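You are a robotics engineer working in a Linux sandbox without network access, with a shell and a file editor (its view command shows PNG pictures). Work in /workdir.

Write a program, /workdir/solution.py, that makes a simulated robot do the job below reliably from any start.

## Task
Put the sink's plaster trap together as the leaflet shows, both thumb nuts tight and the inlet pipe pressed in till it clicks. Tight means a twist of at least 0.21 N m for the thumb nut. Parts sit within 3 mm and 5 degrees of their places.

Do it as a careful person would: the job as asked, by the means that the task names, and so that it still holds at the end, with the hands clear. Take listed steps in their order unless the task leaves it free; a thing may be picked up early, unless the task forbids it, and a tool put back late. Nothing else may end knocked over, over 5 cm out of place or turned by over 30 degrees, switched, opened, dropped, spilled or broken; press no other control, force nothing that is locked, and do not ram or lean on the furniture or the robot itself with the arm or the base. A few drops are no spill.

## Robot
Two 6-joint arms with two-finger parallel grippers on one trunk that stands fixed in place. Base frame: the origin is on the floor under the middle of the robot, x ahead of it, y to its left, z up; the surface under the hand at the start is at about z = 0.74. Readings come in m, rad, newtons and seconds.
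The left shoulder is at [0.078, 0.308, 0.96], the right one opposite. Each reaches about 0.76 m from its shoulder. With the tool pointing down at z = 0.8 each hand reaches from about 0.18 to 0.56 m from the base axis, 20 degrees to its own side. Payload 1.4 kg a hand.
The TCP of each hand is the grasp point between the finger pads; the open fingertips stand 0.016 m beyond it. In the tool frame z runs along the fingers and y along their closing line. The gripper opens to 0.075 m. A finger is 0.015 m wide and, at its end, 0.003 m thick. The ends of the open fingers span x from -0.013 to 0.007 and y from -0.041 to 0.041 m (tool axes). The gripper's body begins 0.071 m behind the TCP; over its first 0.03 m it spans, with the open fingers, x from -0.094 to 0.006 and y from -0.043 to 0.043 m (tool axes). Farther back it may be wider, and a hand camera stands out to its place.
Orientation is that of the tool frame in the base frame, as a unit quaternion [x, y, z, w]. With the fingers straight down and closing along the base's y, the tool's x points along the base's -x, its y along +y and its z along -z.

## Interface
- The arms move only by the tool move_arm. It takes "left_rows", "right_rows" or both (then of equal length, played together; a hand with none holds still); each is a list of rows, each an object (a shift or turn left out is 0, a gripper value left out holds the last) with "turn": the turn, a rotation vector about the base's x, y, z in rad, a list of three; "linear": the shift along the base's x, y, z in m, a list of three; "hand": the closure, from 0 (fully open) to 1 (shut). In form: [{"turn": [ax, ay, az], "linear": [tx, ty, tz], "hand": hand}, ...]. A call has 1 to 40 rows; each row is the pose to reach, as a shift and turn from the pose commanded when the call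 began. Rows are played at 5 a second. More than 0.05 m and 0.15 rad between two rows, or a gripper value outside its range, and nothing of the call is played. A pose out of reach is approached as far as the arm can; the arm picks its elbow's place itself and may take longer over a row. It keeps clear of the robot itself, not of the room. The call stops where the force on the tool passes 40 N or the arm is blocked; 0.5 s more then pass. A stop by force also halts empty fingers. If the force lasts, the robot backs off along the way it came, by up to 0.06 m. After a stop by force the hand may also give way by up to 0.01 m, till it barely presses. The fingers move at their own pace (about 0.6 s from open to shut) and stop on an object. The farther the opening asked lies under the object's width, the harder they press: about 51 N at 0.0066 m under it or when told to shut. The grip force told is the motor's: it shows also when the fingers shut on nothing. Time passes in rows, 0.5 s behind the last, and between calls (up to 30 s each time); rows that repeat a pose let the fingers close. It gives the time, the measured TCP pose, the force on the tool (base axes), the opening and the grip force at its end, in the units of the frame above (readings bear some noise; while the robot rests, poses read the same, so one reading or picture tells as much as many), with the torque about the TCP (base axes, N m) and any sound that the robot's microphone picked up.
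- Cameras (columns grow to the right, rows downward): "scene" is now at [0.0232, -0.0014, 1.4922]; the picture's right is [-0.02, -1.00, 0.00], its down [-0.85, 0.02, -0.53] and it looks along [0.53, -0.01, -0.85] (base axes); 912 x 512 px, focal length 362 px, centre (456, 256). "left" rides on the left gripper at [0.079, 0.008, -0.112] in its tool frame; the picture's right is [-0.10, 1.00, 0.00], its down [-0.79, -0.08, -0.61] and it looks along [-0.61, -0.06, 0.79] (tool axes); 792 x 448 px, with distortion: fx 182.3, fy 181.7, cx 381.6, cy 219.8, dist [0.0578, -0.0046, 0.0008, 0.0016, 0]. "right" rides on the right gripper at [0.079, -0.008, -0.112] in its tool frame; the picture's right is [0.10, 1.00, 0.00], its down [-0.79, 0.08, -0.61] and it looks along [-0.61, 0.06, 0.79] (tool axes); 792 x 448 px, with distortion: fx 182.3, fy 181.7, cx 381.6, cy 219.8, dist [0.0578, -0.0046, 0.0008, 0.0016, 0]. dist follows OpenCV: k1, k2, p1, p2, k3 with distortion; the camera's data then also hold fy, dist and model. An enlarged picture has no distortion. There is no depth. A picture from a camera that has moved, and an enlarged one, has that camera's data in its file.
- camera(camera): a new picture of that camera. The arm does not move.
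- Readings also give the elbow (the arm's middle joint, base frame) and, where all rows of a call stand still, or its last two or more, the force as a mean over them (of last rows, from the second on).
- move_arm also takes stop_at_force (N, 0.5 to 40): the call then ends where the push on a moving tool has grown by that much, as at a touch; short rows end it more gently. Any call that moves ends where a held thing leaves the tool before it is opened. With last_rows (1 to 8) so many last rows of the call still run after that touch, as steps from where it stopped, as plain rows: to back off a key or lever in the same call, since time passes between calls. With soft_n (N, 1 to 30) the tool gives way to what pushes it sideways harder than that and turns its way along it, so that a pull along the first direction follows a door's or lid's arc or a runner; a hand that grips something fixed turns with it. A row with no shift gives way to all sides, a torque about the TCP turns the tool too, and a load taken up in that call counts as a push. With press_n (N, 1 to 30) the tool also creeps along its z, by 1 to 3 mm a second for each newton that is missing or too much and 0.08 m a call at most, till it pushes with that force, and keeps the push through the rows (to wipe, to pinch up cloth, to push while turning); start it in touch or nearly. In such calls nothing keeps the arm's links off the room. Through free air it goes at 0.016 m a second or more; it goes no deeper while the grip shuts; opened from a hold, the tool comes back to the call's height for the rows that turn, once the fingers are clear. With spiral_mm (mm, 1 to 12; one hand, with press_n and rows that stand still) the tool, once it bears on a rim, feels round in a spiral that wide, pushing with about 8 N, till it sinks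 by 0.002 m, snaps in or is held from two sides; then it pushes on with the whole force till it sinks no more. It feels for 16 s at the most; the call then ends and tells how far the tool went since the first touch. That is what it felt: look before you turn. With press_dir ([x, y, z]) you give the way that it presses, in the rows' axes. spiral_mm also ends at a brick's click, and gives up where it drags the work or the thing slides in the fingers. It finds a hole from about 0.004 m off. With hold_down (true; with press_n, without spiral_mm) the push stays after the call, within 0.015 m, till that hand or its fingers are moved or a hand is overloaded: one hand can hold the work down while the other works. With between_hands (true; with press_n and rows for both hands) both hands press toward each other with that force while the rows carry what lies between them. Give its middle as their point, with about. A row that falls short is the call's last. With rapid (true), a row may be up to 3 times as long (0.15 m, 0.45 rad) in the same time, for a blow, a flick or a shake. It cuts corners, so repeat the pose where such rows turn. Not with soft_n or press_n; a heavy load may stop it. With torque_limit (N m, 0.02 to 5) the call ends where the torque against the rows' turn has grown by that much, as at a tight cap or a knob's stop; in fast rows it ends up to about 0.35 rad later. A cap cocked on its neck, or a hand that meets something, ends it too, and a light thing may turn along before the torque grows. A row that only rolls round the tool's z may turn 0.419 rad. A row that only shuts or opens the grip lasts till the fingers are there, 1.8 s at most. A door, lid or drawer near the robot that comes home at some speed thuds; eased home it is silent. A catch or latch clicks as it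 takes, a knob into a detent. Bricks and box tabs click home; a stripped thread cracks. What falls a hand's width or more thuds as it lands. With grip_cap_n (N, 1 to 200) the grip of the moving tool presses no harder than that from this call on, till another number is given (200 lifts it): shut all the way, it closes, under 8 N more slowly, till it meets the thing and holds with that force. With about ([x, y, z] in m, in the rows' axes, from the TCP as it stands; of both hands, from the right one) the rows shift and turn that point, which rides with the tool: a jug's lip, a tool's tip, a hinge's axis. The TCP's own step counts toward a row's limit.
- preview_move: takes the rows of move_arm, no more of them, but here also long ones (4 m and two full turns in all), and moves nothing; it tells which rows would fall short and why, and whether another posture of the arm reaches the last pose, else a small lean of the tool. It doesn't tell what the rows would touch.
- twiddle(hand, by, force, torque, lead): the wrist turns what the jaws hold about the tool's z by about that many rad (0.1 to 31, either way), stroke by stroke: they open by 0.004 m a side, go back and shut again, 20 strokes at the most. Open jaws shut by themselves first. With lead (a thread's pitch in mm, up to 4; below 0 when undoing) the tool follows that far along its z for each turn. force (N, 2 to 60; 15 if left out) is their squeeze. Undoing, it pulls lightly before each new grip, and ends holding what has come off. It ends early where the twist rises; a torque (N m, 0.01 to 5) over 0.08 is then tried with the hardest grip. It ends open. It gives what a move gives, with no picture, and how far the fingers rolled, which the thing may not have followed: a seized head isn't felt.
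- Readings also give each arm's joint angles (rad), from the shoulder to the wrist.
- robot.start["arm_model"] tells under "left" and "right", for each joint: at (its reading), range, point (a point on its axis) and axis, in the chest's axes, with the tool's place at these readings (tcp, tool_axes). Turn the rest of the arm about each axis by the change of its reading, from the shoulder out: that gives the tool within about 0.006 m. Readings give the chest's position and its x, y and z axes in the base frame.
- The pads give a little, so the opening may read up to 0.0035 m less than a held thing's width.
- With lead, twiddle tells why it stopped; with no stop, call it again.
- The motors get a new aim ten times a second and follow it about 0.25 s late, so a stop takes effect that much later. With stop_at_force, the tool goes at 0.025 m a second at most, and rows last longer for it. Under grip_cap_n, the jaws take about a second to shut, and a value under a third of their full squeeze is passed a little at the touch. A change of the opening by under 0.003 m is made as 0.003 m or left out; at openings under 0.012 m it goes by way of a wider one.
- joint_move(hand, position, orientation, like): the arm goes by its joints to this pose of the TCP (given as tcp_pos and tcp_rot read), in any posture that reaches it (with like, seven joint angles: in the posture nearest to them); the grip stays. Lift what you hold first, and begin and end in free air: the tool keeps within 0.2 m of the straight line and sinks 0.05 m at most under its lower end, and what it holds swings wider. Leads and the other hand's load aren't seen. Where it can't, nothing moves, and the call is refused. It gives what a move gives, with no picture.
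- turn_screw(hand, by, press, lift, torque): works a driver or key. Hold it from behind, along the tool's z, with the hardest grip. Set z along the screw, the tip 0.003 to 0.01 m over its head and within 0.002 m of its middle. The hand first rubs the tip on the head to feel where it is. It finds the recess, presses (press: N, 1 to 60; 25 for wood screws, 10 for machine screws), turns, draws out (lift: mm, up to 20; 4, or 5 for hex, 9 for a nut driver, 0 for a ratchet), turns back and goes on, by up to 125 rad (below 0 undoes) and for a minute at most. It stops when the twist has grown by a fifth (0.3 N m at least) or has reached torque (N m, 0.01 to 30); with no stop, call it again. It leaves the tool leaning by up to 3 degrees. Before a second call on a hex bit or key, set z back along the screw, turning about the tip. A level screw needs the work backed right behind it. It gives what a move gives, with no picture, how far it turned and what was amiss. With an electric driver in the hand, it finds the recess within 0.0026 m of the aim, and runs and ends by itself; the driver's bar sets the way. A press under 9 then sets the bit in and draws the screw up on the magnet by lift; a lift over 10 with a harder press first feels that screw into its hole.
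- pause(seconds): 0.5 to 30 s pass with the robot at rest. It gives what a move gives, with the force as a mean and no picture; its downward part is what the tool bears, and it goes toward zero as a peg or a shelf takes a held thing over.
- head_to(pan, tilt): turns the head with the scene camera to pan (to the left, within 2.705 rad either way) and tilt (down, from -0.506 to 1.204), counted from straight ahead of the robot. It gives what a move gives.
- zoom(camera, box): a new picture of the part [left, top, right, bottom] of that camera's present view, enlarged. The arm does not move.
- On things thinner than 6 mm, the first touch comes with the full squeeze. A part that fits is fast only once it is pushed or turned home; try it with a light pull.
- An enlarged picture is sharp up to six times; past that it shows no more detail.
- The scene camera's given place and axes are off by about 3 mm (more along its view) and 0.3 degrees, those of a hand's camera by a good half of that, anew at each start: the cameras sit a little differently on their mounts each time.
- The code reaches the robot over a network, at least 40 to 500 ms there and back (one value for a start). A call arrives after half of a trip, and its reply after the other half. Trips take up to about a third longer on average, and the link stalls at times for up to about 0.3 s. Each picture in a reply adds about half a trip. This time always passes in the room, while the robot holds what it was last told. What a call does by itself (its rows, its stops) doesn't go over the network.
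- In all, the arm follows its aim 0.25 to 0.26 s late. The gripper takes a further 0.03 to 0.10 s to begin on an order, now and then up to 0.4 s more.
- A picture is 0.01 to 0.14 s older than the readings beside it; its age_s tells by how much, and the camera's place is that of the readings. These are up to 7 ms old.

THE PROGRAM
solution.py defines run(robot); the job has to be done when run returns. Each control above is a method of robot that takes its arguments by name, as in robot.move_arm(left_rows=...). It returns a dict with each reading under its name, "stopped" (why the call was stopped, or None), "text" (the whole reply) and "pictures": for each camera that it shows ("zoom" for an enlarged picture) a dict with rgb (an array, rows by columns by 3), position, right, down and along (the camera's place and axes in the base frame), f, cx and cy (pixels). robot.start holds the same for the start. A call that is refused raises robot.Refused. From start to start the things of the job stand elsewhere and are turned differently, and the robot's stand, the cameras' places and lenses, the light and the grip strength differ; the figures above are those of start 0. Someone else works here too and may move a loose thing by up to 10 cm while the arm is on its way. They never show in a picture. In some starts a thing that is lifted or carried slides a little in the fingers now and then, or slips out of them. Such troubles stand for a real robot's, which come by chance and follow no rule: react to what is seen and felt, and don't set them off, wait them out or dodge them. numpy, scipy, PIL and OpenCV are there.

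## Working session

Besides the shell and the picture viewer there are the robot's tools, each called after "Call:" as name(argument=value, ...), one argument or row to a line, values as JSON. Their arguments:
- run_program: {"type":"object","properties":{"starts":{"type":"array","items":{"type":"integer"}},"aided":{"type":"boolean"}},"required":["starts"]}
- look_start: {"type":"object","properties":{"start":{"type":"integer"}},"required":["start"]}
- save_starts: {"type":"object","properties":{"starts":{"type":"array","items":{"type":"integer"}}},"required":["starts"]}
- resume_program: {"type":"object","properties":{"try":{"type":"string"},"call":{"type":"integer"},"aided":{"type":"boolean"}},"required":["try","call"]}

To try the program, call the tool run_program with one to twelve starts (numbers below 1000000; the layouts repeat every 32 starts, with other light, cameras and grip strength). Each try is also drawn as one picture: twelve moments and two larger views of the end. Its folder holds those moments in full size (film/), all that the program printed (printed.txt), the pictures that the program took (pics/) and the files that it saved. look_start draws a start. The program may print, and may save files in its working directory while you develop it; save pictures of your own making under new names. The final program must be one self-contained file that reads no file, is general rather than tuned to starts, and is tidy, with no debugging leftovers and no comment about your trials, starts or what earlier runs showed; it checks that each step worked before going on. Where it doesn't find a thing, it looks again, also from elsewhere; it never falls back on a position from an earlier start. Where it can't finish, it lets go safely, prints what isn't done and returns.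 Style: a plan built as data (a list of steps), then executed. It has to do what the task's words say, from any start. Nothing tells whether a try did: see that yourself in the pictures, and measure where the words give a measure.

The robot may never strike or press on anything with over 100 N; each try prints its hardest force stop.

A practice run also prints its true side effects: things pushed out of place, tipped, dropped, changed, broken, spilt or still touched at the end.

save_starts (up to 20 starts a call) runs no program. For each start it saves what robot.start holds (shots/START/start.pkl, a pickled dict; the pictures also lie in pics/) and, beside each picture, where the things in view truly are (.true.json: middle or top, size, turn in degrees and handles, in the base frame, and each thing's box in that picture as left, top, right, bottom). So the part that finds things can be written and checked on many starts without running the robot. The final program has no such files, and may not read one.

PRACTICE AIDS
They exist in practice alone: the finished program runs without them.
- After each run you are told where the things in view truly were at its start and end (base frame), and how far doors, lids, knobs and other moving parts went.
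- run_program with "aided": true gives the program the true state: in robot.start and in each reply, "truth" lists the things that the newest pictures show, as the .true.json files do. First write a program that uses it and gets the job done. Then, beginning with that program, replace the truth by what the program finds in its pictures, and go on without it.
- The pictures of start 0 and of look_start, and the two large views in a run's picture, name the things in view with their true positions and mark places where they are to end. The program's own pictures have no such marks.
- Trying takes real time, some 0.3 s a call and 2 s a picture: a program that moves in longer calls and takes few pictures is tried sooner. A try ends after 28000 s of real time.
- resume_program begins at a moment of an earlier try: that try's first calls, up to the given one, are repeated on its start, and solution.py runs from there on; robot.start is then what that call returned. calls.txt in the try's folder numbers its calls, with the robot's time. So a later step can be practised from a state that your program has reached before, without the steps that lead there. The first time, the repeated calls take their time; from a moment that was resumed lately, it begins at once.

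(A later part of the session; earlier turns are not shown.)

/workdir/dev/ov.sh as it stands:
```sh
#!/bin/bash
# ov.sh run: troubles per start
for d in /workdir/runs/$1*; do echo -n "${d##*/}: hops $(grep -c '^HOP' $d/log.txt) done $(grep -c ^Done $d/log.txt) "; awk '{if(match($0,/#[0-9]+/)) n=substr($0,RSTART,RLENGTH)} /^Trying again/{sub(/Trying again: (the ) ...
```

Call:
run_program(
  starts=[344,345,346,347,353,354,356,358,359,361,363,364],
  aided=true,
)

```text
start 344: the program ran to its end; ended at 1689 s after 781 calls; force stops 0; side effects: none; picture: runs/052_start344/film.png
truly, at the start (base frame, m): trap tank middle [0.57, 0.105, 0.792], turned -85.0 degrees; tall blue weir middle [0.5, 0.3, 0.784], turned -90.0 degrees; middle yellow weir middle [0.5, 0.26, 0.779], turned -90.0 degrees; low green weir middle [0.5, 0.34, 0.774], turned -90.0 degrees; strainer basket middle [0.617, -0.087, 0.778], turned -120.0 degrees; trap lid middle [0.378, 0.111, 0.753], turned -83.0 degrees; thumb nut middle [0.367, -0.144, 0.748], turned 64.0 degrees; thumb nut middle [0.388, -0.062, 0.748], turned 125.0 degrees; inlet pipe middle [0.508, -0.092, 0.759], turned 27.0 degrees; yellow pot middle [0.4, 0.502, 0.754], turned -78.0 degrees; brown mailer right inner wall middle [0.411, 0.584, 0.741], turned to 0.0 degrees (shut 90.0, open 0.0); brown mailer right front ear middle [0.338, 0.649, 0.741], turned to -0.0 degrees (shut 90.0, open 0.0); brown mailer right wall top middle [0.411, 0.612, 0.741], turned to 0.0 degrees (shut 90.0, open 0.0); plaster tablet middle [0.485, 0.498, 0.75], turned -4.0 degrees; brown mailer right outer wall middle [0.411, 0.641, 0.741], turned to -0.0 degrees (shut 90.0, open 0.0); brown mailer right back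 ear middle [0.484, 0.649, 0.741], turned to 0.0 degrees (shut 90.0, open 0.0)
truly, at the end (base frame, m): trap tank middle [0.402, 0.231, 0.792], turned -85.0 degrees; tall blue weir middle [0.399, 0.273, 0.782], turned -85.0 degrees; middle yellow weir middle [0.403, 0.232, 0.777], turned -85.0 degrees; low green weir middle [0.407, 0.191, 0.772], turned -85.0 degrees; strainer basket middle [0.395, 0.307, 0.782], turned -41.0 degrees; trap lid middle [0.401, 0.244, 0.837], turned -85.0 degrees; thumb nut middle [0.337, 0.239, 0.837], turned 175.0 degrees; thumb nut middle [0.465, 0.251, 0.837], turned -48.0 degrees; inlet pipe middle [0.395, 0.306, 0.858], turned -39.0 degrees; yellow pot middle [0.4, 0.502, 0.754], turned -78.0 degrees; brown mailer right front ear middle [0.338, 0.649, 0.741], turned to -0.0 degrees (shut 90.0, open 0.0); brown mailer right inner wall middle [0.411, 0.584, 0.741], turned to 0.0 degrees (shut 90.0, open 0.0); brown mailer right wall top middle [0.411, 0.612, 0.741], turned to 0.0 degrees (shut 90.0, open 0.0); brown mailer right outer wall middle [0.411, 0.641, 0.741], turned to -0.0 degrees (shut 90.0, open 0.0); plaster tablet middle [0.485, 0.498, 0.75], turned -4.0 degrees; brown mailer front wall middle [0.336, 0.77, 0.741], turned to 0.0 degrees (shut 90.0, open 0.0)
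truly, parts that move: brown mailer right inner wall turns from 90 (shut) to 0 (open) degrees: 0 at the start, 0 to 0 on the way, 0 at the end; brown mailer right front ear turns from 90 (shut) to 0 (open) degrees: -0 at the start, -0 to -0 on the way, -0 at the end; brown mailer right wall top turns from 90 (shut) to 0 (open) degrees: 0 at the start, 0 to 0 on the way, 0 at the end; brown mailer right outer wall turns from 90 (shut) to 0 (open) degrees: -0 at the start, -0 to -0 on the way, -0 at the end; brown mailer right back ear turns from 90 (shut) to 0 (open) degrees: 0 at the start, 0 to 0 on the way, 0 at the end; brown mailer front wall turns from 90 (shut) to 0 (open) degrees: 0 at the start, 0 to 0 on the way, 0 at the end; brown mailer right lid wing turns from 90 (shut) to 0 (open) degrees: 0 at the start, 0 to 0 on the way, 0 at the end

start 345: the program ran to its end; ended at 1249 s after 699 calls; force stops 0; side effects: none; picture: runs/052_start345/film.png
truly, at the start (base frame, m): trap tank middle [0.572, 0.08, 0.792], turned -93.0 degrees; tall blue weir middle [0.5, 0.25, 0.784], turned -90.0 degrees; middle yellow weir middle [0.5, 0.21, 0.779], turned -90.0 degrees; low green weir middle [0.5, 0.29, 0.774], turned -90.0 degrees; strainer basket middle [0.586, -0.153, 0.778], turned 42.0 degrees; trap lid middle [0.38, 0.07, 0.753], turned -83.0 degrees; thumb nut middle [0.401, -0.112, 0.748], turned 75.0 degrees; thumb nut middle [0.394, -0.17, 0.748], turned -38.0 degrees; inlet pipe middle [0.465, -0.111, 0.759], turned 102.0 degrees; yellow pot middle [0.4, 0.452, 0.754], turned -78.0 degrees; brown mailer right front ear middle [0.338, 0.599, 0.741], turned to -0.0 degrees (shut 90.0, open 0.0); brown mailer right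 inner wall middle [0.411, 0.534, 0.741], turned to 0.0 degrees (shut 90.0, open 0.0); brown mailer right wall top middle [0.411, 0.562, 0.741], turned to 0.0 degrees (shut 90.0, open 0.0); brown mailer right outer wall middle [0.411, 0.591, 0.741], turned to -0.0 degrees (shut 90.0, open 0.0); plaster tablet middle [0.485, 0.448, 0.75], turned -4.0 degrees; brown mailer right back ear middle [0.484, 0.599, 0.741], turned to 0.0 degrees (shut 90.0, open 0.0)
truly, at the end (base frame, m): trap tank middle [0.38, 0.069, 0.792], turned -79.0 degrees; tall blue weir middle [0.372, 0.109, 0.782], turned -79.0 degrees; middle yellow weir middle [0.38, 0.069, 0.777], turned -79.0 degrees; low green weir middle [0.387, 0.029, 0.772], turned -79.0 degrees; strainer basket middle [0.366, 0.144, 0.782], turned 125.0 degrees; trap lid middle [0.378, 0.082, 0.837], turned -79.0 degrees; thumb nut middle [0.44, 0.094, 0.837], turned -108.0 degrees; thumb nut middle [0.315, 0.07, 0.837], turned -62.0 degrees; inlet pipe middle [0.366, 0.142, 0.858], turned -156.0 degrees; yellow pot middle [0.4, 0.452, 0.754], turned -78.0 degrees; brown mailer right front ear middle [0.338, 0.599, 0.741], turned to -0.0 degrees (shut 90.0, open 0.0); brown mailer right inner wall middle [0.411, 0.534, 0.741], turned to 0.0 degrees (shut 90.0, open 0.0); brown mailer right wall top middle [0.411, 0.562, 0.741], turned to 0.0 degrees (shut 90.0, open 0.0); brown mailer right outer wall middle [0.411, 0.591, 0.741], turned to -0.0 degrees (shut 90.0, open 0.0); plaster tablet middle [0.485, 0.448, 0.75], turned -4.0 degrees; brown mailer front wall middle [0.336, 0.72, 0.741], turned to 0.0 degrees (shut 90.0, open 0.0)
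truly, parts that move: brown mailer right front ear turns from 90 (shut) to 0 (open) degrees: -0 at the start, -0 to -0 on the way, -0 at the end; brown mailer right inner wall turns from 90 (shut) to 0 (open) degrees: 0 at the start, 0 to 0 on the way, 0 at the end; brown mailer right wall top turns from 90 (shut) to 0 (open) degrees: 0 at the start, 0 to 0 on the way, 0 at the end; brown mailer right outer wall turns from 90 (shut) to 0 (open) degrees: -0 at the start, -0 to -0 on the way, -0 at the end; brown mailer right back ear turns from 90 (shut) to 0 (open) degrees: 0 at the start, 0 to 0 on the way, 0 at the end; brown mailer front wall turns from 90 (shut) to 0 (open) degrees: 0 at the start, 0 to 0 on the way, 0 at the end; brown mailer right lid wing turns from 90 (shut) to 0 (open) degrees: 0 at the start, 0 to 0 on the way, 0 at the end

start 346: the program ran to its end; ended at 1554 s after 702 calls; force stops 0; side effects: none; picture: runs/052_start346/film.png
truly, at the start (base frame, m): trap tank middle [0.524, -0.042, 0.792], turned -90.0 degrees; tall blue weir middle [0.45, 0.15, 0.784], turned -90.0 degrees; middle yellow weir middle [0.45, 0.11, 0.779], turned -90.0 degrees; low green weir middle [0.45, 0.19, 0.774], turned -90.0 degrees; strainer basket middle [0.435, -0.256, 0.778], turned -93.0 degrees; trap lid middle [0.332, -0.023, 0.753], turned -80.0 degrees; thumb nut middle [0.394, -0.188, 0.748], turned -16.0 degrees; thumb nut middle [0.329, -0.185, 0.748], turned 123.0 degrees; inlet pipe middle [0.526, -0.274, 0.759], turned -117.0 degrees; yellow pot middle [0.35, 0.352, 0.754], turned -78.0 degrees; plaster tablet middle [0.435, 0.348, 0.75], turned -4.0 degrees
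truly, at the end (base frame, m): trap tank middle [0.349, -0.07, 0.792], turned -129.0 degrees; tall blue weir middle [0.374, -0.038, 0.782], turned -129.0 degrees; middle yellow weir middle [0.348, -0.07, 0.777], turned -129.0 degrees; low green weir middle [0.323, -0.102, 0.772], turned -129.0 degrees; strainer basket middle [0.396, -0.011, 0.782], turned -73.0 degrees; trap lid middle [0.357, -0.06, 0.837], turned -129.0 degrees; thumb nut middle [0.307, -0.02, 0.837], turned 117.0 degrees; thumb nut middle [0.407, -0.1, 0.837], turned 154.0 degrees; inlet pipe middle [0.396, -0.011, 0.858], turned -69.0 degrees; brown mailer right front ear middle [0.288, 0.499, 0.741], turned to -0.0 degrees (shut 90.0, open 0.0); brown mailer right wall top middle [0.361, 0.462, 0.741], turned to 0.0 degrees (shut 90.0, open 0.0); yellow pot middle [0.35, 0.352, 0.754], turned -78.0 degrees; brown mailer right inner wall middle [0.361, 0.434, 0.741], turned to 0.0 degrees (shut 90.0, open 0.0); brown mailer right outer wall middle [0.361, 0.491, 0.741], turned to -0.0 degrees (shut 90.0, open 0.0); brown mailer front wall middle [0.287, 0.62, 0.741], turned to 0.0 degrees (shut 90.0, open 0.0); brown mailer middle [0.361, 0.62, 0.741], turned -90.0 degrees
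truly, parts that move: brown mailer right front ear turns from 90 (shut) to 0 (open) degrees: -0 at the start, -0 to -0 on the way, -0 at the end; brown mailer right wall top turns from 90 (shut) to 0 (open) degrees: 0 at the start, 0 to 0 on the way, 0 at the end; brown mailer right outer wall turns from 90 (shut) to 0 (open) degrees: -0 at the start, -0 to -0 on the way, -0 at the end; brown mailer right inner wall turns from 90 (shut) to 0 (open) degrees: 0 at the start, 0 to 0 on the way, 0 at the end; brown mailer front wall turns from 90 (shut) to 0 (open) degrees: 0 at the start, 0 to 0 on the way, 0 at the end; brown mailer right lid wing turns from 90 (shut) to 0 (open) degrees: 0 at the start, 0 to 0 on the way, 0 at the end; brown mailer right back ear turns from 90 (shut) to 0 (open) degrees: 0 at the start, 0 to 0 on the way, 0 at the end

start 347: the program ran to its end; ended at 1422 s after 732 calls; force stops 0; side effects: none; picture: runs/052_start347/film.png
truly, at the start (base frame, m): trap tank middle [0.505, -0.085, 0.792], turned -179.0 degrees; tall blue weir middle [0.7, 0.0, 0.784], turned 180.0 degrees; middle yellow weir middle [0.66, 0.0, 0.779], turned 180.0 degrees; low green weir middle [0.74, 0.0, 0.774], turned 180.0 degrees; strainer basket middle [0.308, 0.171, 0.778], turned 51.0 degrees; trap lid middle [0.504, 0.125, 0.753], turned -1.0 degrees; thumb nut middle [0.358, 0.056, 0.748], turned 23.0 degrees; thumb nut middle [0.263, 0.064, 0.748], turned 42.0 degrees; inlet pipe middle [0.344, -0.127, 0.759], turned 32.0 degrees; trap leaflet middle [0.537, -0.303, 0.873], turned -178.0 degrees
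truly, at the end (base frame, m): trap tank middle [0.366, -0.087, 0.792], turned -144.0 degrees; tall blue weir middle [0.4, -0.063, 0.782], turned -144.0 degrees; middle yellow weir middle [0.367, -0.087, 0.777], turned -144.0 degrees; low green weir middle [0.333, -0.111, 0.772], turned -144.0 degrees; strainer basket middle [0.428, -0.042, 0.782], turned 28.0 degrees; trap lid middle [0.377, -0.077, 0.837], turned -144.0 degrees; thumb nut middle [0.415, -0.131, 0.837], turned -58.0 degrees; thumb nut middle [0.339, -0.027, 0.837], turned 82.0 degrees; inlet pipe middle [0.427, -0.041, 0.858], turned 169.0 degrees; trap leaflet middle [0.537, -0.303, 0.873], turned -178.0 degrees
truly, parts that move: brown mailer right inner wall turns from 90 (shut) to 0 (open) degrees: 0 at the start, 0 to 0 on the way, 0 at the end; brown mailer right outer wall turns from 90 (shut) to 0 (open) degrees: -0 at the start, -0 to -0 on the way, -0 at the end; brown mailer right back ear turns from 90 (shut) to 0 (open) degrees: 0 at the start, 0 to 0 on the way, 0 at the end; brown mailer right front ear turns from 90 (shut) to 0 (open) degrees: -0 at the start, -0 to -0 on the way, -0 at the end; brown mailer right lid wing turns from 90 (shut) to 0 (open) degrees: 0 at the start, 0 to 0 on the way, 0 at the end; brown mailer right wall top turns from 90 (shut) to 0 (open) degrees: 0 at the start, 0 to 0 on the way, 0 at the end

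start 353: the program ran to its end; ended at 1403 s after 724 calls; force stops 0; side effects: none; picture: runs/052_start353/film.png
truly, at the start (base frame, m): trap tank middle [0.559, -0.057, 0.792], turned -89.0 degrees; tall blue weir middle [0.5, 0.15, 0.784], turned -90.0 degrees; middle yellow weir middle [0.5, 0.11, 0.779], turned -90.0 degrees; low green weir middle [0.5, 0.19, 0.774], turned -90.0 degrees; strainer basket middle [0.543, -0.284, 0.778], turned 108.0 degrees; trap lid middle [0.381, -0.044, 0.753], turned -92.0 degrees; thumb nut middle [0.509, -0.204, 0.748], turned 101.0 degrees; thumb nut middle [0.312, -0.212, 0.748], turned 162.0 degrees; inlet pipe middle [0.631, -0.254, 0.759], turned 103.0 degrees; brown mailer right front ear middle [0.338, 0.499, 0.741], turned to -0.0 degrees (shut 90.0, open 0.0); yellow pot middle [0.4, 0.352, 0.754], turned -78.0 degrees; brown mailer right inner wall middle [0.411, 0.434, 0.741], turned to 0.0 degrees (shut 90.0, open 0.0); brown mailer right wall top middle [0.411, 0.462, 0.741], turned to 0.0 degrees (shut 90.0, open 0.0); brown mailer right outer wall middle [0.411, 0.491, 0.741], turned to -0.0 degrees (shut 90.0, open 0.0); plaster tablet middle [0.485, 0.348, 0.75], turned -4.0 degrees; brown mailer front wall middle [0.337, 0.62, 0.741], turned to 0.0 degrees (shut 90.0, open 0.0)
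truly, at the end (base frame, m): trap tank middle [0.371, -0.187, 0.792], turned -93.0 degrees; tall blue weir middle [0.373, -0.145, 0.782], turned -93.0 degrees; middle yellow weir middle [0.371, -0.186, 0.777], turned -93.0 degrees; low green weir middle [0.369, -0.227, 0.772], turned -93.0 degrees; strainer basket middle [0.374, -0.111, 0.782], turned 176.0 degrees; trap lid middle [0.37, -0.174, 0.837], turned -93.0 degrees; thumb nut middle [0.435, -0.177, 0.837], turned -166.0 degrees; thumb nut middle [0.307, -0.17, 0.837], turned -21.0 degrees; inlet pipe middle [0.374, -0.112, 0.858], turned 102.0 degrees; brown mailer right front ear middle [0.338, 0.499, 0.741], turned to -0.0 degrees (shut 90.0, open 0.0); brown mailer front wall middle [0.337, 0.62, 0.741], turned to 0.0 degrees (shut 90.0, open 0.0); yellow pot middle [0.4, 0.352, 0.754], turned -78.0 degrees; brown mailer right wall top middle [0.411, 0.462, 0.741], turned to 0.0 degrees (shut 90.0, open 0.0); brown mailer right inner wall middle [0.411, 0.434, 0.741], turned to 0.0 degrees (shut 90.0, open 0.0); brown mailer right outer wall middle [0.411, 0.491, 0.741], turned to -0.0 degrees (shut 90.0, open 0.0); brown mailer middle [0.411, 0.62, 0.741], turned -90.0 degrees
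truly, parts that move: brown mailer right front ear turns from 90 (shut) to 0 (open) degrees: -0 at the start, -0 to -0 on the way, -0 at the end; brown mailer right inner wall turns from 90 (shut) to 0 (open) degrees: 0 at the start, 0 to 0 on the way, 0 at the end; brown mailer right wall top turns from 90 (shut) to 0 (open) degrees: 0 at the start, 0 to 0 on the way, 0 at the end; brown mailer right outer wall turns from 90 (shut) to 0 (open) degrees: -0 at the start, -0 to -0 on the way, -0 at the end; brown mailer front wall turns from 90 (shut) to 0 (open) degrees: 0 at the start, 0 to 0 on the way, 0 at the end; brown mailer right back ear turns from 90 (shut) to 0 (open) degrees: 0 at the start, 0 to 0 on the way, 0 at the end; brown mailer right lid wing turns from 90 (shut) to 0 (open) degrees: 0 at the start, 0 to 0 on the way, 0 at the end

start 354: the program ran to its end; ended at 1585 s after 726 calls; force stops 0; side effects: none; picture: runs/052_start354/film.png
truly, at the start (base frame, m): trap tank middle [0.481, -0.065, 0.792], turned -180.0 degrees; tall blue weir middle [0.7, 0.0, 0.784], turned 180.0 degrees; middle yellow weir middle [0.66, 0.0, 0.779], turned 180.0 degrees; low green weir middle [0.74, 0.0, 0.774], turned 180.0 degrees; strainer basket middle [0.275, -0.226, 0.778], turned -51.0 degrees; trap lid middle [0.521, 0.138, 0.753], turned 179.0 degrees; thumb nut middle [0.362, 0.168, 0.748], turned -124.0 degrees; thumb nut middle [0.279, 0.062, 0.748], turned 142.0 degrees; inlet pipe middle [0.281, -0.025, 0.759], turned 40.0 degrees; trap leaflet middle [0.549, -0.281, 0.873], turned 176.0 degrees
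truly, at the end (base frame, m): trap tank middle [0.383, -0.012, 0.792], turned -142.0 degrees; tall blue weir middle [0.416, 0.015, 0.782], turned -142.0 degrees; middle yellow weir middle [0.384, -0.011, 0.777], turned -142.0 degrees; low green weir middle [0.352, -0.037, 0.772], turned -142.0 degrees; strainer basket middle [0.443, 0.035, 0.782], turned 49.0 degrees; trap lid middle [0.393, -0.004, 0.837], turned -142.0 degrees; thumb nut middle [0.433, -0.054, 0.837], turned 168.0 degrees; thumb nut middle [0.354, 0.047, 0.837], turned -23.0 degrees; inlet pipe middle [0.442, 0.034, 0.858], turned 86.0 degrees
truly, parts that move: brown mailer right inner wall turns from 90 (shut) to 0 (open) degrees: 0 at the start, 0 to 0 on the way, 0 at the end; brown mailer right wall top turns from 90 (shut) to 0 (open) degrees: 0 at the start, 0 to 0 on the way, 0 at the end; brown mailer right outer wall turns from 90 (shut) to 0 (open) degrees: -0 at the start, -0 to -0 on the way, -0 at the end; brown mailer right back ear turns from 90 (shut) to 0 (open) degrees: 0 at the start, 0 to 0 on the way, 0 at the end; brown mailer right front ear turns from 90 (shut) to 0 (open) degrees: -0 at the start, -0 to -0 on the way, -0 at the end

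start 356: the program ran to its end; ended at 1322 s after 737 calls; force stops 0; side effects: none; picture: runs/052_start356/film.png
truly, at the start (base frame, m): trap tank middle [0.578, -0.05, 0.792], turned -93.0 degrees; tall blue weir middle [0.5, 0.15, 0.784], turned -90.0 degrees; middle yellow weir middle [0.5, 0.11, 0.779], turned -90.0 degrees; low green weir middle [0.5, 0.19, 0.774], turned -90.0 degrees; strainer basket middle [0.495, -0.245, 0.778], turned 68.0 degrees; trap lid middle [0.387, -0.053, 0.753], turned -93.0 degrees; thumb nut middle [0.308, -0.245, 0.748], turned -61.0 degrees; thumb nut middle [0.385, -0.215, 0.748], turned -137.0 degrees; inlet pipe middle [0.658, -0.279, 0.759], turned -152.0 degrees; brown mailer right front ear middle [0.338, 0.499, 0.741], turned to -0.0 degrees (shut 90.0, open 0.0); yellow pot middle [0.4, 0.352, 0.754], turned -78.0 degrees; brown mailer right inner wall middle [0.411, 0.434, 0.741], turned to 0.0 degrees (shut 90.0, open 0.0); brown mailer right wall top middle [0.411, 0.462, 0.741], turned to 0.0 degrees (shut 90.0, open 0.0); brown mailer right outer wall middle [0.411, 0.491, 0.741], turned to -0.0 degrees (shut 90.0, open 0.0); plaster tablet middle [0.485, 0.348, 0.75], turned -4.0 degrees; brown mailer right back ear middle [0.484, 0.499, 0.741], turned to 0.0 degrees (shut 90.0, open 0.0)
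truly, at the end (base frame, m): trap tank middle [0.386, -0.093, 0.792], turned -101.0 degrees; tall blue weir middle [0.394, -0.052, 0.782], turned -101.0 degrees; middle yellow weir middle [0.386, -0.092, 0.777], turned -101.0 degrees; low green weir middle [0.378, -0.133, 0.772], turned -102.0 degrees; strainer basket middle [0.401, -0.018, 0.782], turned 119.0 degrees; trap lid middle [0.388, -0.08, 0.837], turned -101.0 degrees; thumb nut middle [0.326, -0.067, 0.837], turned -69.0 degrees; thumb nut middle [0.452, -0.092, 0.837], turned -84.0 degrees; inlet pipe middle [0.4, -0.019, 0.858], turned -172.0 degrees; brown mailer right front ear middle [0.338, 0.499, 0.741], turned to -0.0 degrees (shut 90.0, open 0.0); brown mailer front wall middle [0.337, 0.62, 0.741], turned to 0.0 degrees (shut 90.0, open 0.0); yellow pot middle [0.4, 0.352, 0.754], turned -78.0 degrees; brown mailer right wall top middle [0.411, 0.462, 0.741], turned to 0.0 degrees (shut 90.0, open 0.0); brown mailer right inner wall middle [0.411, 0.434, 0.741], turned to 0.0 degrees (shut 90.0, open 0.0); brown mailer right outer wall middle [0.411, 0.491, 0.741], turned to -0.0 degrees (shut 90.0, open 0.0); brown mailer middle [0.411, 0.62, 0.741], turned -90.0 degrees
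truly, parts that move: brown mailer right front ear turns from 90 (shut) to 0 (open) degrees: -0 at the start, -0 to -0 on the way, -0 at the end; brown mailer right inner wall turns from 90 (shut) to 0 (open) degrees: 0 at the start, 0 to 0 on the way, 0 at the end; brown mailer right wall top turns from 90 (shut) to 0 (open) degrees: 0 at the start, 0 to 0 on the way, 0 at the end; brown mailer right outer wall turns from 90 (shut) to 0 (open) degrees: -0 at the start, -0 to -0 on the way, -0 at the end; brown mailer right back ear turns from 90 (shut) to 0 (open) degrees: 0 at the start, 0 to 0 on the way, 0 at the end; brown mailer front wall turns from 90 (shut) to 0 (open) degrees: 0 at the start, 0 to 0 on the way, 0 at the end; brown mailer right lid wing turns from 90 (shut) to 0 (open) degrees: 0 at the start, 0 to 0 on the way, 0 at the end

start 358: the program ran to its end; ended at 1416 s after 756 calls; force stops 0; side effects: none; picture: runs/052_start358/film.png
truly, at the start (base frame, m): trap tank middle [0.494, -0.082, 0.792], turned 180.0 degrees; tall blue weir middle [0.7, 0.0, 0.784], turned 180.0 degrees; middle yellow weir middle [0.66, 0.0, 0.779], turned 180.0 degrees; low green weir middle [0.74, 0.0, 0.774], turned 180.0 degrees; strainer basket middle [0.315, -0.09, 0.778], turned 122.0 degrees; trap lid middle [0.517, 0.121, 0.753], turned 173.0 degrees; thumb nut middle [0.371, 0.137, 0.748], turned 17.0 degrees; thumb nut middle [0.239, 0.135, 0.748], turned -99.0 degrees; inlet pipe middle [0.293, 0.078, 0.759], turned 94.0 degrees; trap leaflet middle [0.579, -0.307, 0.873], turned 179.0 degrees
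truly, at the end (base frame, m): trap tank middle [0.362, -0.013, 0.792], turned -166.0 degrees; tall blue weir middle [0.402, -0.003, 0.782], turned -166.0 degrees; middle yellow weir middle [0.362, -0.013, 0.777], turned -166.0 degrees; low green weir middle [0.323, -0.023, 0.772], turned -166.0 degrees; strainer basket middle [0.436, 0.005, 0.782], turned -175.0 degrees; trap lid middle [0.375, -0.01, 0.837], turned -166.0 degrees; thumb nut middle [0.39, -0.072, 0.837], turned -121.0 degrees; thumb nut middle [0.36, 0.052, 0.837], turned -6.0 degrees; inlet pipe middle [0.435, 0.005, 0.858], turned 72.0 degrees
truly, parts that move: brown mailer right inner wall turns from 90 (shut) to 0 (open) degrees: 0 at the start, 0 to 0 on the way, 0 at the end; brown mailer right wall top turns from 90 (shut) to 0 (open) degrees: 0 at the start, 0 to 0 on the way, 0 at the end; brown mailer right outer wall turns from 90 (shut) to 0 (open) degrees: -0 at the start, -0 to -0 on the way, -0 at the end; brown mailer right back ear turns from 90 (shut) to 0 (open) degrees: 0 at the start, 0 to 0 on the way, 0 at the end; brown mailer right front ear turns from 90 (shut) to 0 (open) degrees: -0 at the start, -0 to -0 on the way, -0 at the end; brown mailer right lid wing turns from 90 (shut) to 0 (open) degrees: 0 at the start, 0 to 0 on the way, 0 at the end

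start 359: the program ran to its end; ended at 1375 s after 746 calls; force stops 0; side effects: none; picture: runs/052_start359/film.png
truly, at the start (base frame, m): trap tank middle [0.627, 0.002, 0.792], turned -90.0 degrees; tall blue weir middle [0.55, 0.2, 0.784], turned -90.0 degrees; middle yellow weir middle [0.55, 0.16, 0.779], turned -90.0 degrees; low green weir middle [0.55, 0.24, 0.774], turned -90.0 degrees; strainer basket middle [0.489, -0.133, 0.778], turned 160.0 degrees; trap lid middle [0.429, -0.001, 0.753], turned -180.0 degrees; thumb nut middle [0.588, -0.195, 0.748], turned -24.0 degrees; thumb nut middle [0.694, -0.196, 0.748], turned 144.0 degrees; inlet pipe middle [0.379, -0.187, 0.759], turned 180.0 degrees; yellow pot middle [0.45, 0.402, 0.754], turned -78.0 degrees; brown mailer right front ear middle [0.388, 0.549, 0.741], turned to -0.0 degrees (shut 90.0, open 0.0); brown mailer right inner wall middle [0.461, 0.484, 0.741], turned to 0.0 degrees (shut 90.0, open 0.0); brown mailer right wall top middle [0.461, 0.512, 0.741], turned to 0.0 degrees (shut 90.0, open 0.0); brown mailer right outer wall middle [0.461, 0.541, 0.741], turned to -0.0 degrees (shut 90.0, open 0.0); plaster tablet middle [0.535, 0.398, 0.75], turned -4.0 degrees; brown mailer front wall middle [0.386, 0.67, 0.741], turned to 0.0 degrees (shut 90.0, open 0.0)
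truly, at the end (base frame, m): trap tank middle [0.409, 0.231, 0.792], turned -94.0 degrees; tall blue weir middle [0.412, 0.272, 0.782], turned -94.0 degrees; middle yellow weir middle [0.409, 0.231, 0.777], turned -94.0 degrees; low green weir middle [0.406, 0.19, 0.772], turned -94.0 degrees; strainer basket middle [0.414, 0.307, 0.782], turned 68.0 degrees; trap lid middle [0.409, 0.245, 0.837], turned -93.0 degrees; thumb nut middle [0.346, 0.249, 0.837], turned 97.0 degrees; thumb nut middle [0.474, 0.241, 0.837], turned -125.0 degrees; inlet pipe middle [0.413, 0.307, 0.858], turned -154.0 degrees; brown mailer right front ear middle [0.388, 0.549, 0.741], turned to -0.0 degrees (shut 90.0, open 0.0); yellow pot middle [0.45, 0.402, 0.754], turned -78.0 degrees; brown mailer right inner wall middle [0.461, 0.484, 0.741], turned to 0.0 degrees (shut 90.0, open 0.0); brown mailer right wall top middle [0.461, 0.512, 0.741], turned to 0.0 degrees (shut 90.0, open 0.0); brown mailer right outer wall middle [0.461, 0.541, 0.741], turned to -0.0 degrees (shut 90.0, open 0.0); brown mailer front wall middle [0.386, 0.67, 0.741], turned to 0.0 degrees (shut 90.0, open 0.0); brown mailer middle [0.461, 0.67, 0.741], turned -90.0 degrees
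truly, parts that move: brown mailer right front ear turns from 90 (shut) to 0 (open) degrees: -0 at the start, -0 to -0 on the way, -0 at the end; brown mailer right inner wall turns from 90 (shut) to 0 (open) degrees: 0 at the start, 0 to 0 on the way, 0 at the end; brown mailer right wall top turns from 90 (shut) to 0 (open) degrees: 0 at the start, 0 to 0 on the way, 0 at the end; brown mailer right outer wall turns from 90 (shut) to 0 (open) degrees: -0 at the start, -0 to -0 on the way, -0 at the end; brown mailer front wall turns from 90 (shut) to 0 (open) degrees: 0 at the start, 0 to 0 on the way, 0 at the end; brown mailer right back ear turns from 90 (shut) to 0 (open) degrees: 0 at the start, 0 to 0 on the way, 0 at the end; brown mailer right lid wing turns from 90 (shut) to 0 (open) degrees: 0 at the start, 0 to 0 on the way, 0 at the end

start 361: the program ran to its end; ended at 1242 s after 699 calls; force stops 0; side effects: none; picture: runs/052_start361/film.png
truly, at the start (base frame, m): trap tank middle [0.53, -0.057, 0.792], turned -86.0 degrees; tall blue weir middle [0.45, 0.15, 0.784], turned -90.0 degrees; middle yellow weir middle [0.45, 0.11, 0.779], turned -90.0 degrees; low green weir middle [0.45, 0.19, 0.774], turned -90.0 degrees; strainer basket middle [0.482, -0.238, 0.778], turned -173.0 degrees; trap lid middle [0.329, -0.079, 0.753], turned -85.0 degrees; thumb nut middle [0.244, -0.243, 0.748], turned 122.0 degrees; thumb nut middle [0.619, -0.223, 0.748], turned 93.0 degrees; inlet pipe middle [0.343, -0.231, 0.759], turned -163.0 degrees; yellow pot middle [0.35, 0.352, 0.754], turned -78.0 degrees; plaster tablet middle [0.435, 0.348, 0.75], turned -4.0 degrees
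truly, at the end (base frame, m): trap tank middle [0.339, -0.05, 0.792], turned -116.0 degrees; tall blue weir middle [0.357, -0.013, 0.782], turned -116.0 degrees; middle yellow weir middle [0.339, -0.05, 0.777], turned -116.0 degrees; low green weir middle [0.32, -0.086, 0.772], turned -116.0 degrees; strainer basket middle [0.373, 0.017, 0.782], turned -141.0 degrees; trap lid middle [0.345, -0.037, 0.837], turned -116.0 degrees; thumb nut middle [0.287, -0.01, 0.837], turned -67.0 degrees; thumb nut middle [0.402, -0.066, 0.837], turned -147.0 degrees; inlet pipe middle [0.372, 0.018, 0.858], turned -69.0 degrees; brown mailer right front ear middle [0.288, 0.499, 0.741], turned to -0.0 degrees (shut 90.0, open 0.0); brown mailer right wall top middle [0.361, 0.462, 0.741], turned to 0.0 degrees (shut 90.0, open 0.0); brown mailer right inner wall middle [0.361, 0.434, 0.741], turned to 0.0 degrees (shut 90.0, open 0.0); brown mailer right outer wall middle [0.361, 0.491, 0.741], turned to -0.0 degrees (shut 90.0, open 0.0); yellow pot middle [0.35, 0.352, 0.754], turned -78.0 degrees; brown mailer front wall middle [0.286, 0.62, 0.741], turned to 0.0 degrees (shut 90.0, open 0.0); brown mailer middle [0.361, 0.62, 0.741], turned -90.0 degrees
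truly, parts that move: brown mailer right front ear turns from 90 (shut) to 0 (open) degrees: -0 at the start, -0 to -0 on the way, -0 at the end; brown mailer right wall top turns from 90 (shut) to 0 (open) degrees: 0 at the start, 0 to 0 on the way, 0 at the end; brown mailer right inner wall turns from 90 (shut) to 0 (open) degrees: 0 at the start, 0 to 0 on the way, 0 at the end; brown mailer right outer wall turns from 90 (shut) to 0 (open) degrees: -0 at the start, -0 to -0 on the way, -0 at the end; brown mailer front wall turns from 90 (shut) to 0 (open) degrees: 0 at the start, 0 to 0 on the way, 0 at the end; brown mailer right back ear turns from 90 (shut) to 0 (open) degrees: 0 at the start, 0 to 0 on the way, 0 at the end; brown mailer right lid wing turns from 90 (shut) to 0 (open) degrees: 0 at the start, 0 to 0 on the way, 0 at the end

start 363: the program ran to its end; ended at 1417 s after 767 calls; force stops 0; side effects: none; picture: runs/052_start363/film.png
truly, at the start (base frame, m): trap tank middle [0.463, -0.069, 0.792], turned -175.0 degrees; tall blue weir middle [0.7, 0.0, 0.784], turned 180.0 degrees; middle yellow weir middle [0.66, 0.0, 0.779], turned 180.0 degrees; low green weir middle [0.74, 0.0, 0.774], turned 180.0 degrees; strainer basket middle [0.343, 0.077, 0.778], turned 94.0 degrees; trap lid middle [0.727, 0.158, 0.753], turned -179.0 degrees; thumb nut middle [0.306, 0.166, 0.748], turned 8.0 degrees; thumb nut middle [0.307, -0.013, 0.748], turned -90.0 degrees; inlet pipe middle [0.444, 0.086, 0.759], turned -105.0 degrees; trap leaflet middle [0.521, -0.313, 0.873], turned -179.0 degrees
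truly, at the end (base frame, m): trap tank middle [0.349, -0.137, 0.792], turned 165.0 degrees; tall blue weir middle [0.388, -0.149, 0.782], turned 165.0 degrees; middle yellow weir middle [0.349, -0.138, 0.777], turned 165.0 degrees; low green weir middle [0.309, -0.127, 0.772], turned 165.0 degrees; strainer basket middle [0.422, -0.158, 0.782], turned -67.0 degrees; trap lid middle [0.362, -0.14, 0.837], turned 165.0 degrees; thumb nut middle [0.345, -0.203, 0.837], turned -121.0 degrees; thumb nut middle [0.378, -0.079, 0.837], turned -108.0 degrees; inlet pipe middle [0.421, -0.156, 0.858], turned 64.0 degrees; trap leaflet middle [0.521, -0.313, 0.873], turned -179.0 degrees
truly, parts that move: brown mailer right inner wall turns from 90 (shut) to 0 (open) degrees: 0 at the start, 0 to 0 on the way, 0 at the end; brown mailer right outer wall turns from 90 (shut) to 0 (open) degrees: -0 at the start, -0 to -0 on the way, -0 at the end; brown mailer right back ear turns from 90 (shut) to 0 (open) degrees: 0 at the start, 0 to 0 on the way, 0 at the end; brown mailer right front ear turns from 90 (shut) to 0 (open) degrees: -0 at the start, -0 to -0 on the way, -0 at the end; brown mailer right lid wing turns from 90 (shut) to 0 (open) degrees: 0 at the start, 0 to 0 on the way, 0 at the end; brown mailer right wall top turns from 90 (shut) to 0 (open) degrees: 0 at the start, 0 to 0 on the way, 0 at the end

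start 364: the program ran to its end; ended at 1412 s after 729 calls; force stops 0; side effects: none; picture: runs/052_start364/film.png
truly, at the start (base frame, m): trap tank middle [0.523, -0.058, 0.792], turned -91.0 degrees; tall blue weir middle [0.45, 0.15, 0.784], turned -90.0 degrees; middle yellow weir middle [0.45, 0.11, 0.779], turned -90.0 degrees; low green weir middle [0.45, 0.19, 0.774], turned -90.0 degrees; strainer basket middle [0.57, -0.272, 0.778], turned -106.0 degrees; trap lid middle [0.338, -0.045, 0.753], turned -90.0 degrees; thumb nut middle [0.327, -0.205, 0.748], turned 15.0 degrees; thumb nut middle [0.366, -0.303, 0.748], turned -118.0 degrees; inlet pipe middle [0.444, -0.267, 0.759], turned 109.0 degrees; yellow pot middle [0.35, 0.352, 0.754], turned -78.0 degrees; brown mailer right inner wall middle [0.361, 0.434, 0.741], turned to 0.0 degrees (shut 90.0, open 0.0); brown mailer right wall top middle [0.361, 0.462, 0.741], turned to 0.0 degrees (shut 90.0, open 0.0); brown mailer right front ear middle [0.288, 0.499, 0.741], turned to -0.0 degrees (shut 90.0, open 0.0); brown mailer right outer wall middle [0.361, 0.491, 0.741], turned to -0.0 degrees (shut 90.0, open 0.0); plaster tablet middle [0.435, 0.348, 0.75], turned -4.0 degrees; brown mailer right back ear middle [0.434, 0.499, 0.741], turned to 0.0 degrees (shut 90.0, open 0.0)
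truly, at the end (base frame, m): trap tank middle [0.332, -0.081, 0.792], turned -113.0 degrees; tall blue weir middle [0.348, -0.044, 0.782], turned -113.0 degrees; middle yellow weir middle [0.332, -0.081, 0.777], turned -114.0 degrees; low green weir middle [0.316, -0.119, 0.772], turned -114.0 degrees; strainer basket middle [0.362, -0.012, 0.782], turned -54.0 degrees; trap lid middle [0.336, -0.069, 0.837], turned -114.0 degrees; thumb nut middle [0.396, -0.095, 0.837], turned 126.0 degrees; thumb nut middle [0.279, -0.044, 0.837], turned -20.0 degrees; inlet pipe middle [0.361, -0.013, 0.858], turned -84.0 degrees; brown mailer right front ear middle [0.288, 0.499, 0.741], turned to -0.0 degrees (shut 90.0, open 0.0); brown mailer right wall top middle [0.361, 0.462, 0.741], turned to 0.0 degrees (shut 90.0, open 0.0); yellow pot middle [0.35, 0.352, 0.754], turned -78.0 degrees; brown mailer right inner wall middle [0.361, 0.434, 0.741], turned to 0.0 degrees (shut 90.0, open 0.0); brown mailer right outer wall middle [0.361, 0.491, 0.741], turned to -0.0 degrees (shut 90.0, open 0.0); brown mailer front wall middle [0.287, 0.62, 0.741], turned to 0.0 degrees (shut 90.0, open 0.0); brown mailer middle [0.361, 0.62, 0.741], turned -90.0 degrees
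truly, parts that move: brown mailer right inner wall turns from 90 (shut) to 0 (open) degrees: 0 at the start, 0 to 0 on the way, 0 at the end; brown mailer right wall top turns from 90 (shut) to 0 (open) degrees: 0 at the start, 0 to 0 on the way, 0 at the end; brown mailer right front ear turns from 90 (shut) to 0 (open) degrees: -0 at the start, -0 to -0 on the way, -0 at the end; brown mailer right outer wall turns from 90 (shut) to 0 (open) degrees: -0 at the start, -0 to -0 on the way, -0 at the end; brown mailer right back ear turns from 90 (shut) to 0 (open) degrees: 0 at the start, 0 to 0 on the way, 0 at the end; brown mailer front wall turns from 90 (shut) to 0 (open) degrees: 0 at the start, 0 to 0 on the way, 0 at the end; brown mailer right lid wing turns from 90 (shut) to 0 (open) degrees: 0 at the start, 0 to 0 on the way, 0 at the end
```

```bash
cd /workdir/dev; bash ov.sh 052; python3 turns.py 052 | sed -E 's/f [^|]*\| s/s/' | cut -c1-190; python3 tilt.py 052 | sed 's/ tw [0-9. -]*//g; s/ creep [0-9-]*//g'
```

```text
052_start344: hops 20 done 9 | #112 fingers miss the yellow weir. 
052_start345: hops 12 done 9 
052_start346: hops 14 done 9 | #388 right arm finds no free way. 
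052_start347: hops 13 done 9 | #175 lid is not where it was. | #663 lid is not where it was. 
052_start353: hops 14 done 9 
052_start354: hops 14 done 9 
052_start356: hops 16 done 9 | #35 lid is not where it was. | #393 second nut is out of sight. 
052_start358: hops 15 done 9 | #39 basket is not where it was. | #185 lid is not in the fingers. 
052_start359: hops 16 done 9 
052_start361: hops 13 done 9 
052_start363: hops 14 done 9 | #88 blue weir is not in the fingers. | #164 basket is not where it was. 
052_start364: hops 16 done 9 | #392 second nut is out of sight. | #399 second nut is out of sight. | #406 second nut is out of sight. 
052_344 s 948:.12 967:.23 973:.24 980:.39 984:.42 creep 0 | f 971:.19 977:.27 984:.35 990:.50 994:.54 creep 0
052_345 s 961:.11 980:.22 984:.37 991:.51 995:.55 creep 0 | f 75:.36 75:.08 77:.30 83:.40 87:.51 creep 0
052_346 s 957:.13 975:.30 980:.35 986:.42 992:.55 creep 0 | f 977:.10 977:.19 983:.28 989:.39 994:.42 creep 0
052_347 s 2:.33 10:.31 15:.38 22:.36 27:.44 creep 10 | f  creep 0 | f 946:.05 957:.17 976:.34 981:.38 986:.41 creep 0
052_353 s 982:.34 990:.28 997:.35 4:.38 11:.39 creep 0 | f 7:.31 13:.37 13:.16 14:.34 20:.49 creep 0
052_354 s 98:.12 117:.14 134:.47 137:.63 140:.66 creep 0 | f 941:.07 960:.16 979:.33 983:.43 984:.39 creep 0
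052_356 s 999:.27 6:.31 12:.40 18:.33 24:.45 creep 3 | f 98:.15 117:.32 123:.30 129:.41 134:.42 creep 0
052_358 s 946:.07 965:.15 983:.37 987:.46 992:.53 creep 0 | f 958:.12 973:.23 978:.26 985:.39 990:.51 creep 0
052_359 s 981:.21 988:.24 995:.33 2:.38 10:.39 creep 1 | f 983:.39 987:.35 989:.28 989:.11 990:.45 creep 0
052_361 s 952:.07 971:.17 988:.40 992:.46 998:.53 creep 0 | f 944:.06 963:.14 981:.36 986:.41 990:.49 creep 0
052_363 s 7:.32 14:.27 20:.35 27:.37 32:.38 creep 0 | f 2:.35 2:.18 2:.21 6:.46 11:.46 creep 0
052_364 s 974:.33 978:.38 985:.27 993:.32 0:.37 creep 0 | f 971:.15 983:.35 988:.37 994:.49 999:.53 creep 0
052_344 r#265 tilt 0 turn 1 shift 4| l#497 tilt 0 turn -1 shift 13| l#702 tilt 1 turn -1 shift 1
052_345 r#191 tilt 1 turn -7 shift 18| l#415 tilt 2 turn 6 shift 14| l#628 tilt 0 turn 0 shift 3
052_346 r#182 tilt 0 turn 1 shift 5| r#417 tilt 0 turn -8 shift 20| r#630 tilt 0 turn -1 shift 1
052_347 r#222 tilt 0 turn -1 shift 4| r#436 tilt 0 turn -8 shift 9| r#660 tilt 0 turn 0 shift 0| l#678 tilt 1 turn 0 shift 1
052_353 r#189 tilt 0 turn 4 shift 17| r#420 tilt 1 turn -5 shift 12| r#635 tilt 0 turn 0 shift 1
052_354 l#201 tilt 1 turn 2 shift 21| r#423 tilt 1 turn 7 shift 23| l#642 tilt 1 turn 1 shift 3
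052_356 r#185 tilt 1 turn -5 shift 6| r#431 tilt 0 turn -3 shift 7| r#647 tilt 0 turn 0 shift 1
052_358 l#227 tilt 1 turn 3 shift 17| r#459 tilt 0 turn -2 shift 4| l#671 tilt 0 turn 0 shift 0
052_359 l#228 tilt 1 turn -2 shift 12| l#460 tilt 0 turn -1 shift 4| l#674 tilt 2 turn -1 shift 4
052_361 r#188 tilt 0 turn 2 shift 4| r#417 tilt 0 turn -2 shift 5| r#629 tilt 0 turn 0 shift 1
052_363 r#231 tilt 1 turn 1 shift 5| r#450 tilt 0 turn -5 shift 16| r#675 tilt 1 turn -1 shift 5
052_364 r#192 tilt 0 turn 0 shift 1| r#443 tilt 0 turn -7 shift 15| r#658 tilt 0 turn 0 shift 3
```

```bash
cd /workdir/dev; python3 lg.py 052_start364 384 440 | cut -c1-170 | head -60; echo; python3 lg.py 052_start356 386 410 | cut -c1-170 | head -24
```

```text
== 052_start364
-39:-0.02 anchor #388 r at [192.3 -457.1 1042.6] err [-1.6 2.4 1.8] behind [-0.6 0.1 0.1 0.2 0.1 0. ] lead [-0.2 0.3 -0.2 0.1 -0.1 -0.1]
ck 388  Done: run the first nut down.
. #390 scene first nut: sup 0.55 shown 1.00 d [-1.1 -0.1 -5. ] r 0.6
. #390 scene first nut: sup 0.54 shown 1.00 d [-1.6 0. -6.8] r 0.6
. #390 scene first nut: sup 0.15 shown 1.00 d [0.3 0.1 -2.3] r 3.2
. #390 scene first nut: sup 0.14 shown 1.00 d [-1.6 -1. -2.4] r 1.3
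. #390 scene first nut: sup 0.14 shown 1.00 d [-2.3 -0.9 -3.6] r 1.5
off first nut 0.8 False
HOP right second nut take(331.7 -197.9 759.5 y-90.0 t0.0) spare 83 -> seat (420.0 -77.5 828.3 y14.2 t0.1) spare 60
anchor #391 r at [331.8 -198.8 803.5] err [0.1 -0.8 -1. ] behind [0.4 0.6 0.2 -0.1 0.3 0.6] lead [-0.1 0.2 -0.2 0.1 -0.1 -0. ]
TROUBLE take the second nut is out of sight
Trying again: the second nut is out of sight.
anchor #395 r at [192. -460.2 1039.6] err [-2.3 -0.9 -0.9] behind [-0.2 -0.4 -0.6 0.3 -0.3 -0.4] lead [-0. 0.2 -0.2 0.1 -0.1 -0. ]
ck 395  . #397 scene first nut: sup 0.56 shown 1.00 d [-0.8 -0. -5.4] r 0.3
. #397 scene first nut: sup 0.54 shown 1.00 d [-1.4 0. -7.1] r 0.3
. #397 scene first nut: sup 0.16 shown 1.00 d [-1.2 -0.8 0.4] r 2.9
. #397 scene first nut: sup 0.16 shown 1.00 d [-2. -0.7 -0.5] r 3.0
. #397 scene first nut: sup 0.17 shown 1.00 d [-2.7 -0.5 -1.7] r 3.0
off first nut 0.8 False
HOP right second nut take(331.7 -197.9 759.5 y-90.0 t0.0) spare 83 -> seat (420.0 -77.5 828.3 y14.2 t0.1) spare 61
anchor #398 r at [330.8 -197. 804.5] err [-1. 0.9 0. ] behind [0. 0.7 0.2 -0.5 0.2 0.3] lead [-0.1 0.2 -0.2 -0. -0.1 -0. ]
TROUBLE take the second nut is out of sight
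Trying again: the second nut is out of sight.
anchor #402 r at [194.2 -459.8 1040.3] err [-0.1 -0.7 -0.2] behind [-0.7 -0.5 -0.5 0.3 -0.3 -0.7] lead [-0.2 0.1 -0.2 -0. -0.1 -0.1]
ck 402  . #404 scene first nut: sup 0.55 shown 1.00 d [-0.8 -0. -5.4] r 0.1
. #404 scene first nut: sup 0.54 shown 1.00 d [-1.4 0.1 -7.1] r 0.1
. #404 scene first nut: sup 0.16 shown 1.00 d [-1.2 -0.8 0.6] r 2.9
. #404 scene first nut: sup 0.16 shown 1.00 d [-1.9 -0.6 -0.5] r 3.0
. #404 scene first nut: sup 0.16 shown 1.00 d [-2.7 -0.4 -1.4] r 2.8
off first nut 0.8 False
HOP right second nut take(331.7 -198.0 759.5 y-90.0 t0.0) spare 83 -> seat (420.0 -77.5 828.3 y14.2 t0.1) spare 61
anchor #405 r at [331.3 -199.3 804. ] err [-0.5 -1.3 -0.5] behind [0.3 0.7 0.1 -0.3 0.1 0.4] lead [-0.1 0.1 -0.2 -0. -0.1 -0.1]
TROUBLE take the second nut is out of sight
Trying again: the second nut is out of sight.
anchor #409 r at [193.4 -460. 1041.1] err [-1. -0.9 0.6] behind [-0.6 -0.5 -0.3 0.1 -0.3 -0.5] lead [-0.2 0.1 -0.1 -0.1 -0.1 -0.1]
ck 409  . #411 scene first nut: sup 0.56 shown 1.00 d [-0.9 0. -5.2] r 0.3
. #411 scene first nut: sup 0.54 shown 1.00 d [-1.4 0.1 -7. ] r 0.3
. #411 scene first nut: sup 0.15 shown 1.00 d [-1.3 -0.8 0.7] r 2.8
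. #411 scene first nut: sup 0.15 shown 1.00 d [-2. -0.6 -0.4] r 2.8
. #411 scene first nut: sup 0.16 shown 1.00 d [-2.8 -0.5 -1.4] r 2.9
off first nut 0.8 False
HOP right second nut take(331.8 -206.5 756.6 y90.0 t38.0) spare 78 -> spot (285.0 -245.0 740.0 y90.0 t0.0) spare 36
anchor #412 r at [332.8 -206.9 801.3] err [1.1 -0.4 -0.3] behind [0.3 0.4 0.4 -0.4 -0.5 -0.5] lead [-0.1 0. -0. -0.1 -0.1 -0.1]
anchor #420 r at [287.7 -251.4 803.5] err [2.8 0.6 1.9] behind [-0.8 -0.2 0.6 0.2 0.2 -1. ] lead [-0.2 0.1 0. -0.1 -0.1 -0.2]
anchor #425 r at [193.3 -459.5 1040.1] err [-1. -0.4 -1.1] behind [-0.4 -0.2 -0.7 0.4 0.2 0.3] lead [-0.2 0.2 -0.1 -0. -0.1 -0.2]
ck 425  . #427 scene first nut: sup 0.55 shown 1.00 d [-0.9 0. -5.3] r 0.1
. #427 scene first nut: sup 0.54 shown 1.00 d [-1.4 0.1 -7.1] r 0.1
. #427 scene first nut: sup 0.16 shown 1.00 d [-1.2 -0.7 0.8] r 3.0
. #427 scene first nut: sup 0.16 shown 1.00 d [-2. -0.6 -0.3] r 3.1
. #427 scene first nut: sup 0.17 shown 1.00 d [-2.6 -0.5 -1.8] r 2.9
off first nut 0.8 False
HOP right second nut take(284.0 -243.3 759.5 y-60.0 t0.0) spare 49 -> seat (420.0 -77.5 828.3 y14.2 t0.1) spare 61
anchor #428 r at [285. -242.4 805.3] err [1. 0.8 0.8] behind [-0. 0.2 1.1 -1.1 0.2 -0.1] lead [-0.2 0. 0.1 -0.3 -0.1 -0.3]
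go #437 r at [422.3 -81.2 892. ] err [2.1 1.1 2.6] F [0. -0.8 1.7] w 25.8 in tank (-1.3 65.5 135.0 y-149.4 t0.4)
anchor #437 r at [422.3 -81.2 892. ] err [2.1 1.1 2.6] in tank (-1.3 65.5 135.0 y-149.4 t0.4) behind [0. 0.6 1. -0.6 0.1 -0.2] lead [-0.2 0.1 0.2 -0.2 -0.1 -0.3]
slide #439 r at [422.1 -82. 868.2] err [1.1 0.2 -0.3] F [0.7 -0.3 2.3] w 25.8 in tank (-0.5 65.1 110.8 y-149.5 t0.2)

== 052_start356
anchor #389 r at [186.5 -464.9 1040.3] err [-1.3 -0.5 0.7] behind [-0.2 -0.5 0.5 0.1 -0.1 0.4] lead [0. 0.2 -0.2 -0.2 0. -0. ]
ck 389  Done: run the first nut down.
. #391 scene first nut: sup 0.16 shown 1.00 d [-0.5 -0. 2.3] r 3.0
. #391 scene first nut: sup 0.15 shown 1.00 d [-1.3 0.1 1.2] r 3.3
. #391 scene first nut: sup 0.17 shown 1.00 d [-1.5 0.6 -0.9] r 2.7
. #391 scene first nut: sup 0.17 shown 1.00 d [-2.3 0.8 -2. ] r 2.6
off first nut 1.2 False
HOP right second nut take(389.4 -215.0 759.5 y-75.0 t0.0) spare 156 -> seat (446.2 -93.5 828.6 y51.7 t0.0) spare 39
anchor #392 r at [391.4 -215.3 804.8] err [2. -0.3 0.3] behind [0.4 0.7 0.8 -0.6 0.2 0.8] lead [0.1 0.1 -0.1 -0.2 0. 0.1]
TROUBLE take the second nut is out of sight
Trying again: the second nut is out of sight.
anchor #396 r at [188.3 -466.7 1039.3] err [0.7 -2. -0.3] behind [-0.3 -0.9 -0.4 0.4 -0.2 -0.5] lead [0. 0. 0. -0.1 0. 0.1]
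ck 396  . #398 scene first nut: sup 0.58 shown 1.00 d [-1.2 0.3 -5. ] r 0.6
. #398 scene first nut: sup 0.19 shown 1.00 d [0.4 0.2 0.9] r 2.7
. #398 scene first nut: sup 0.18 shown 1.00 d [-0.3 0.4 -0.6] r 2.3
. #398 scene first nut: sup 0.18 shown 1.00 d [-1.1 0.6 -1.8] r 2.2
. #398 scene first nut: sup 0.18 shown 1.00 d [-2.7 0.6 -1.5] r 3.2
off first nut 1.2 False
HOP right second nut take(391.0 -218.9 759.4 y-60.0 t30.0) spare 119 -> spot (310.0 -280.0 740.0 y-105.0 t0.0) spare 50
anchor #399 r at [391.7 -219.2 802.7] err [0.7 -0.3 -1.8] behind [0.3 0.6 -0.6 -0.2 -0.5 0.3] lead [0. -0. 0. -0. -0.1 0. ]
anchor #408 r at [306. -281.3 799.6] err [-2.8 -0.6 -2. ] behind [0. 0.5 0.1 -0.2 -0.7 0.4] lead [0.1 -0. -0.1 0. -0.1 -0. ]
```

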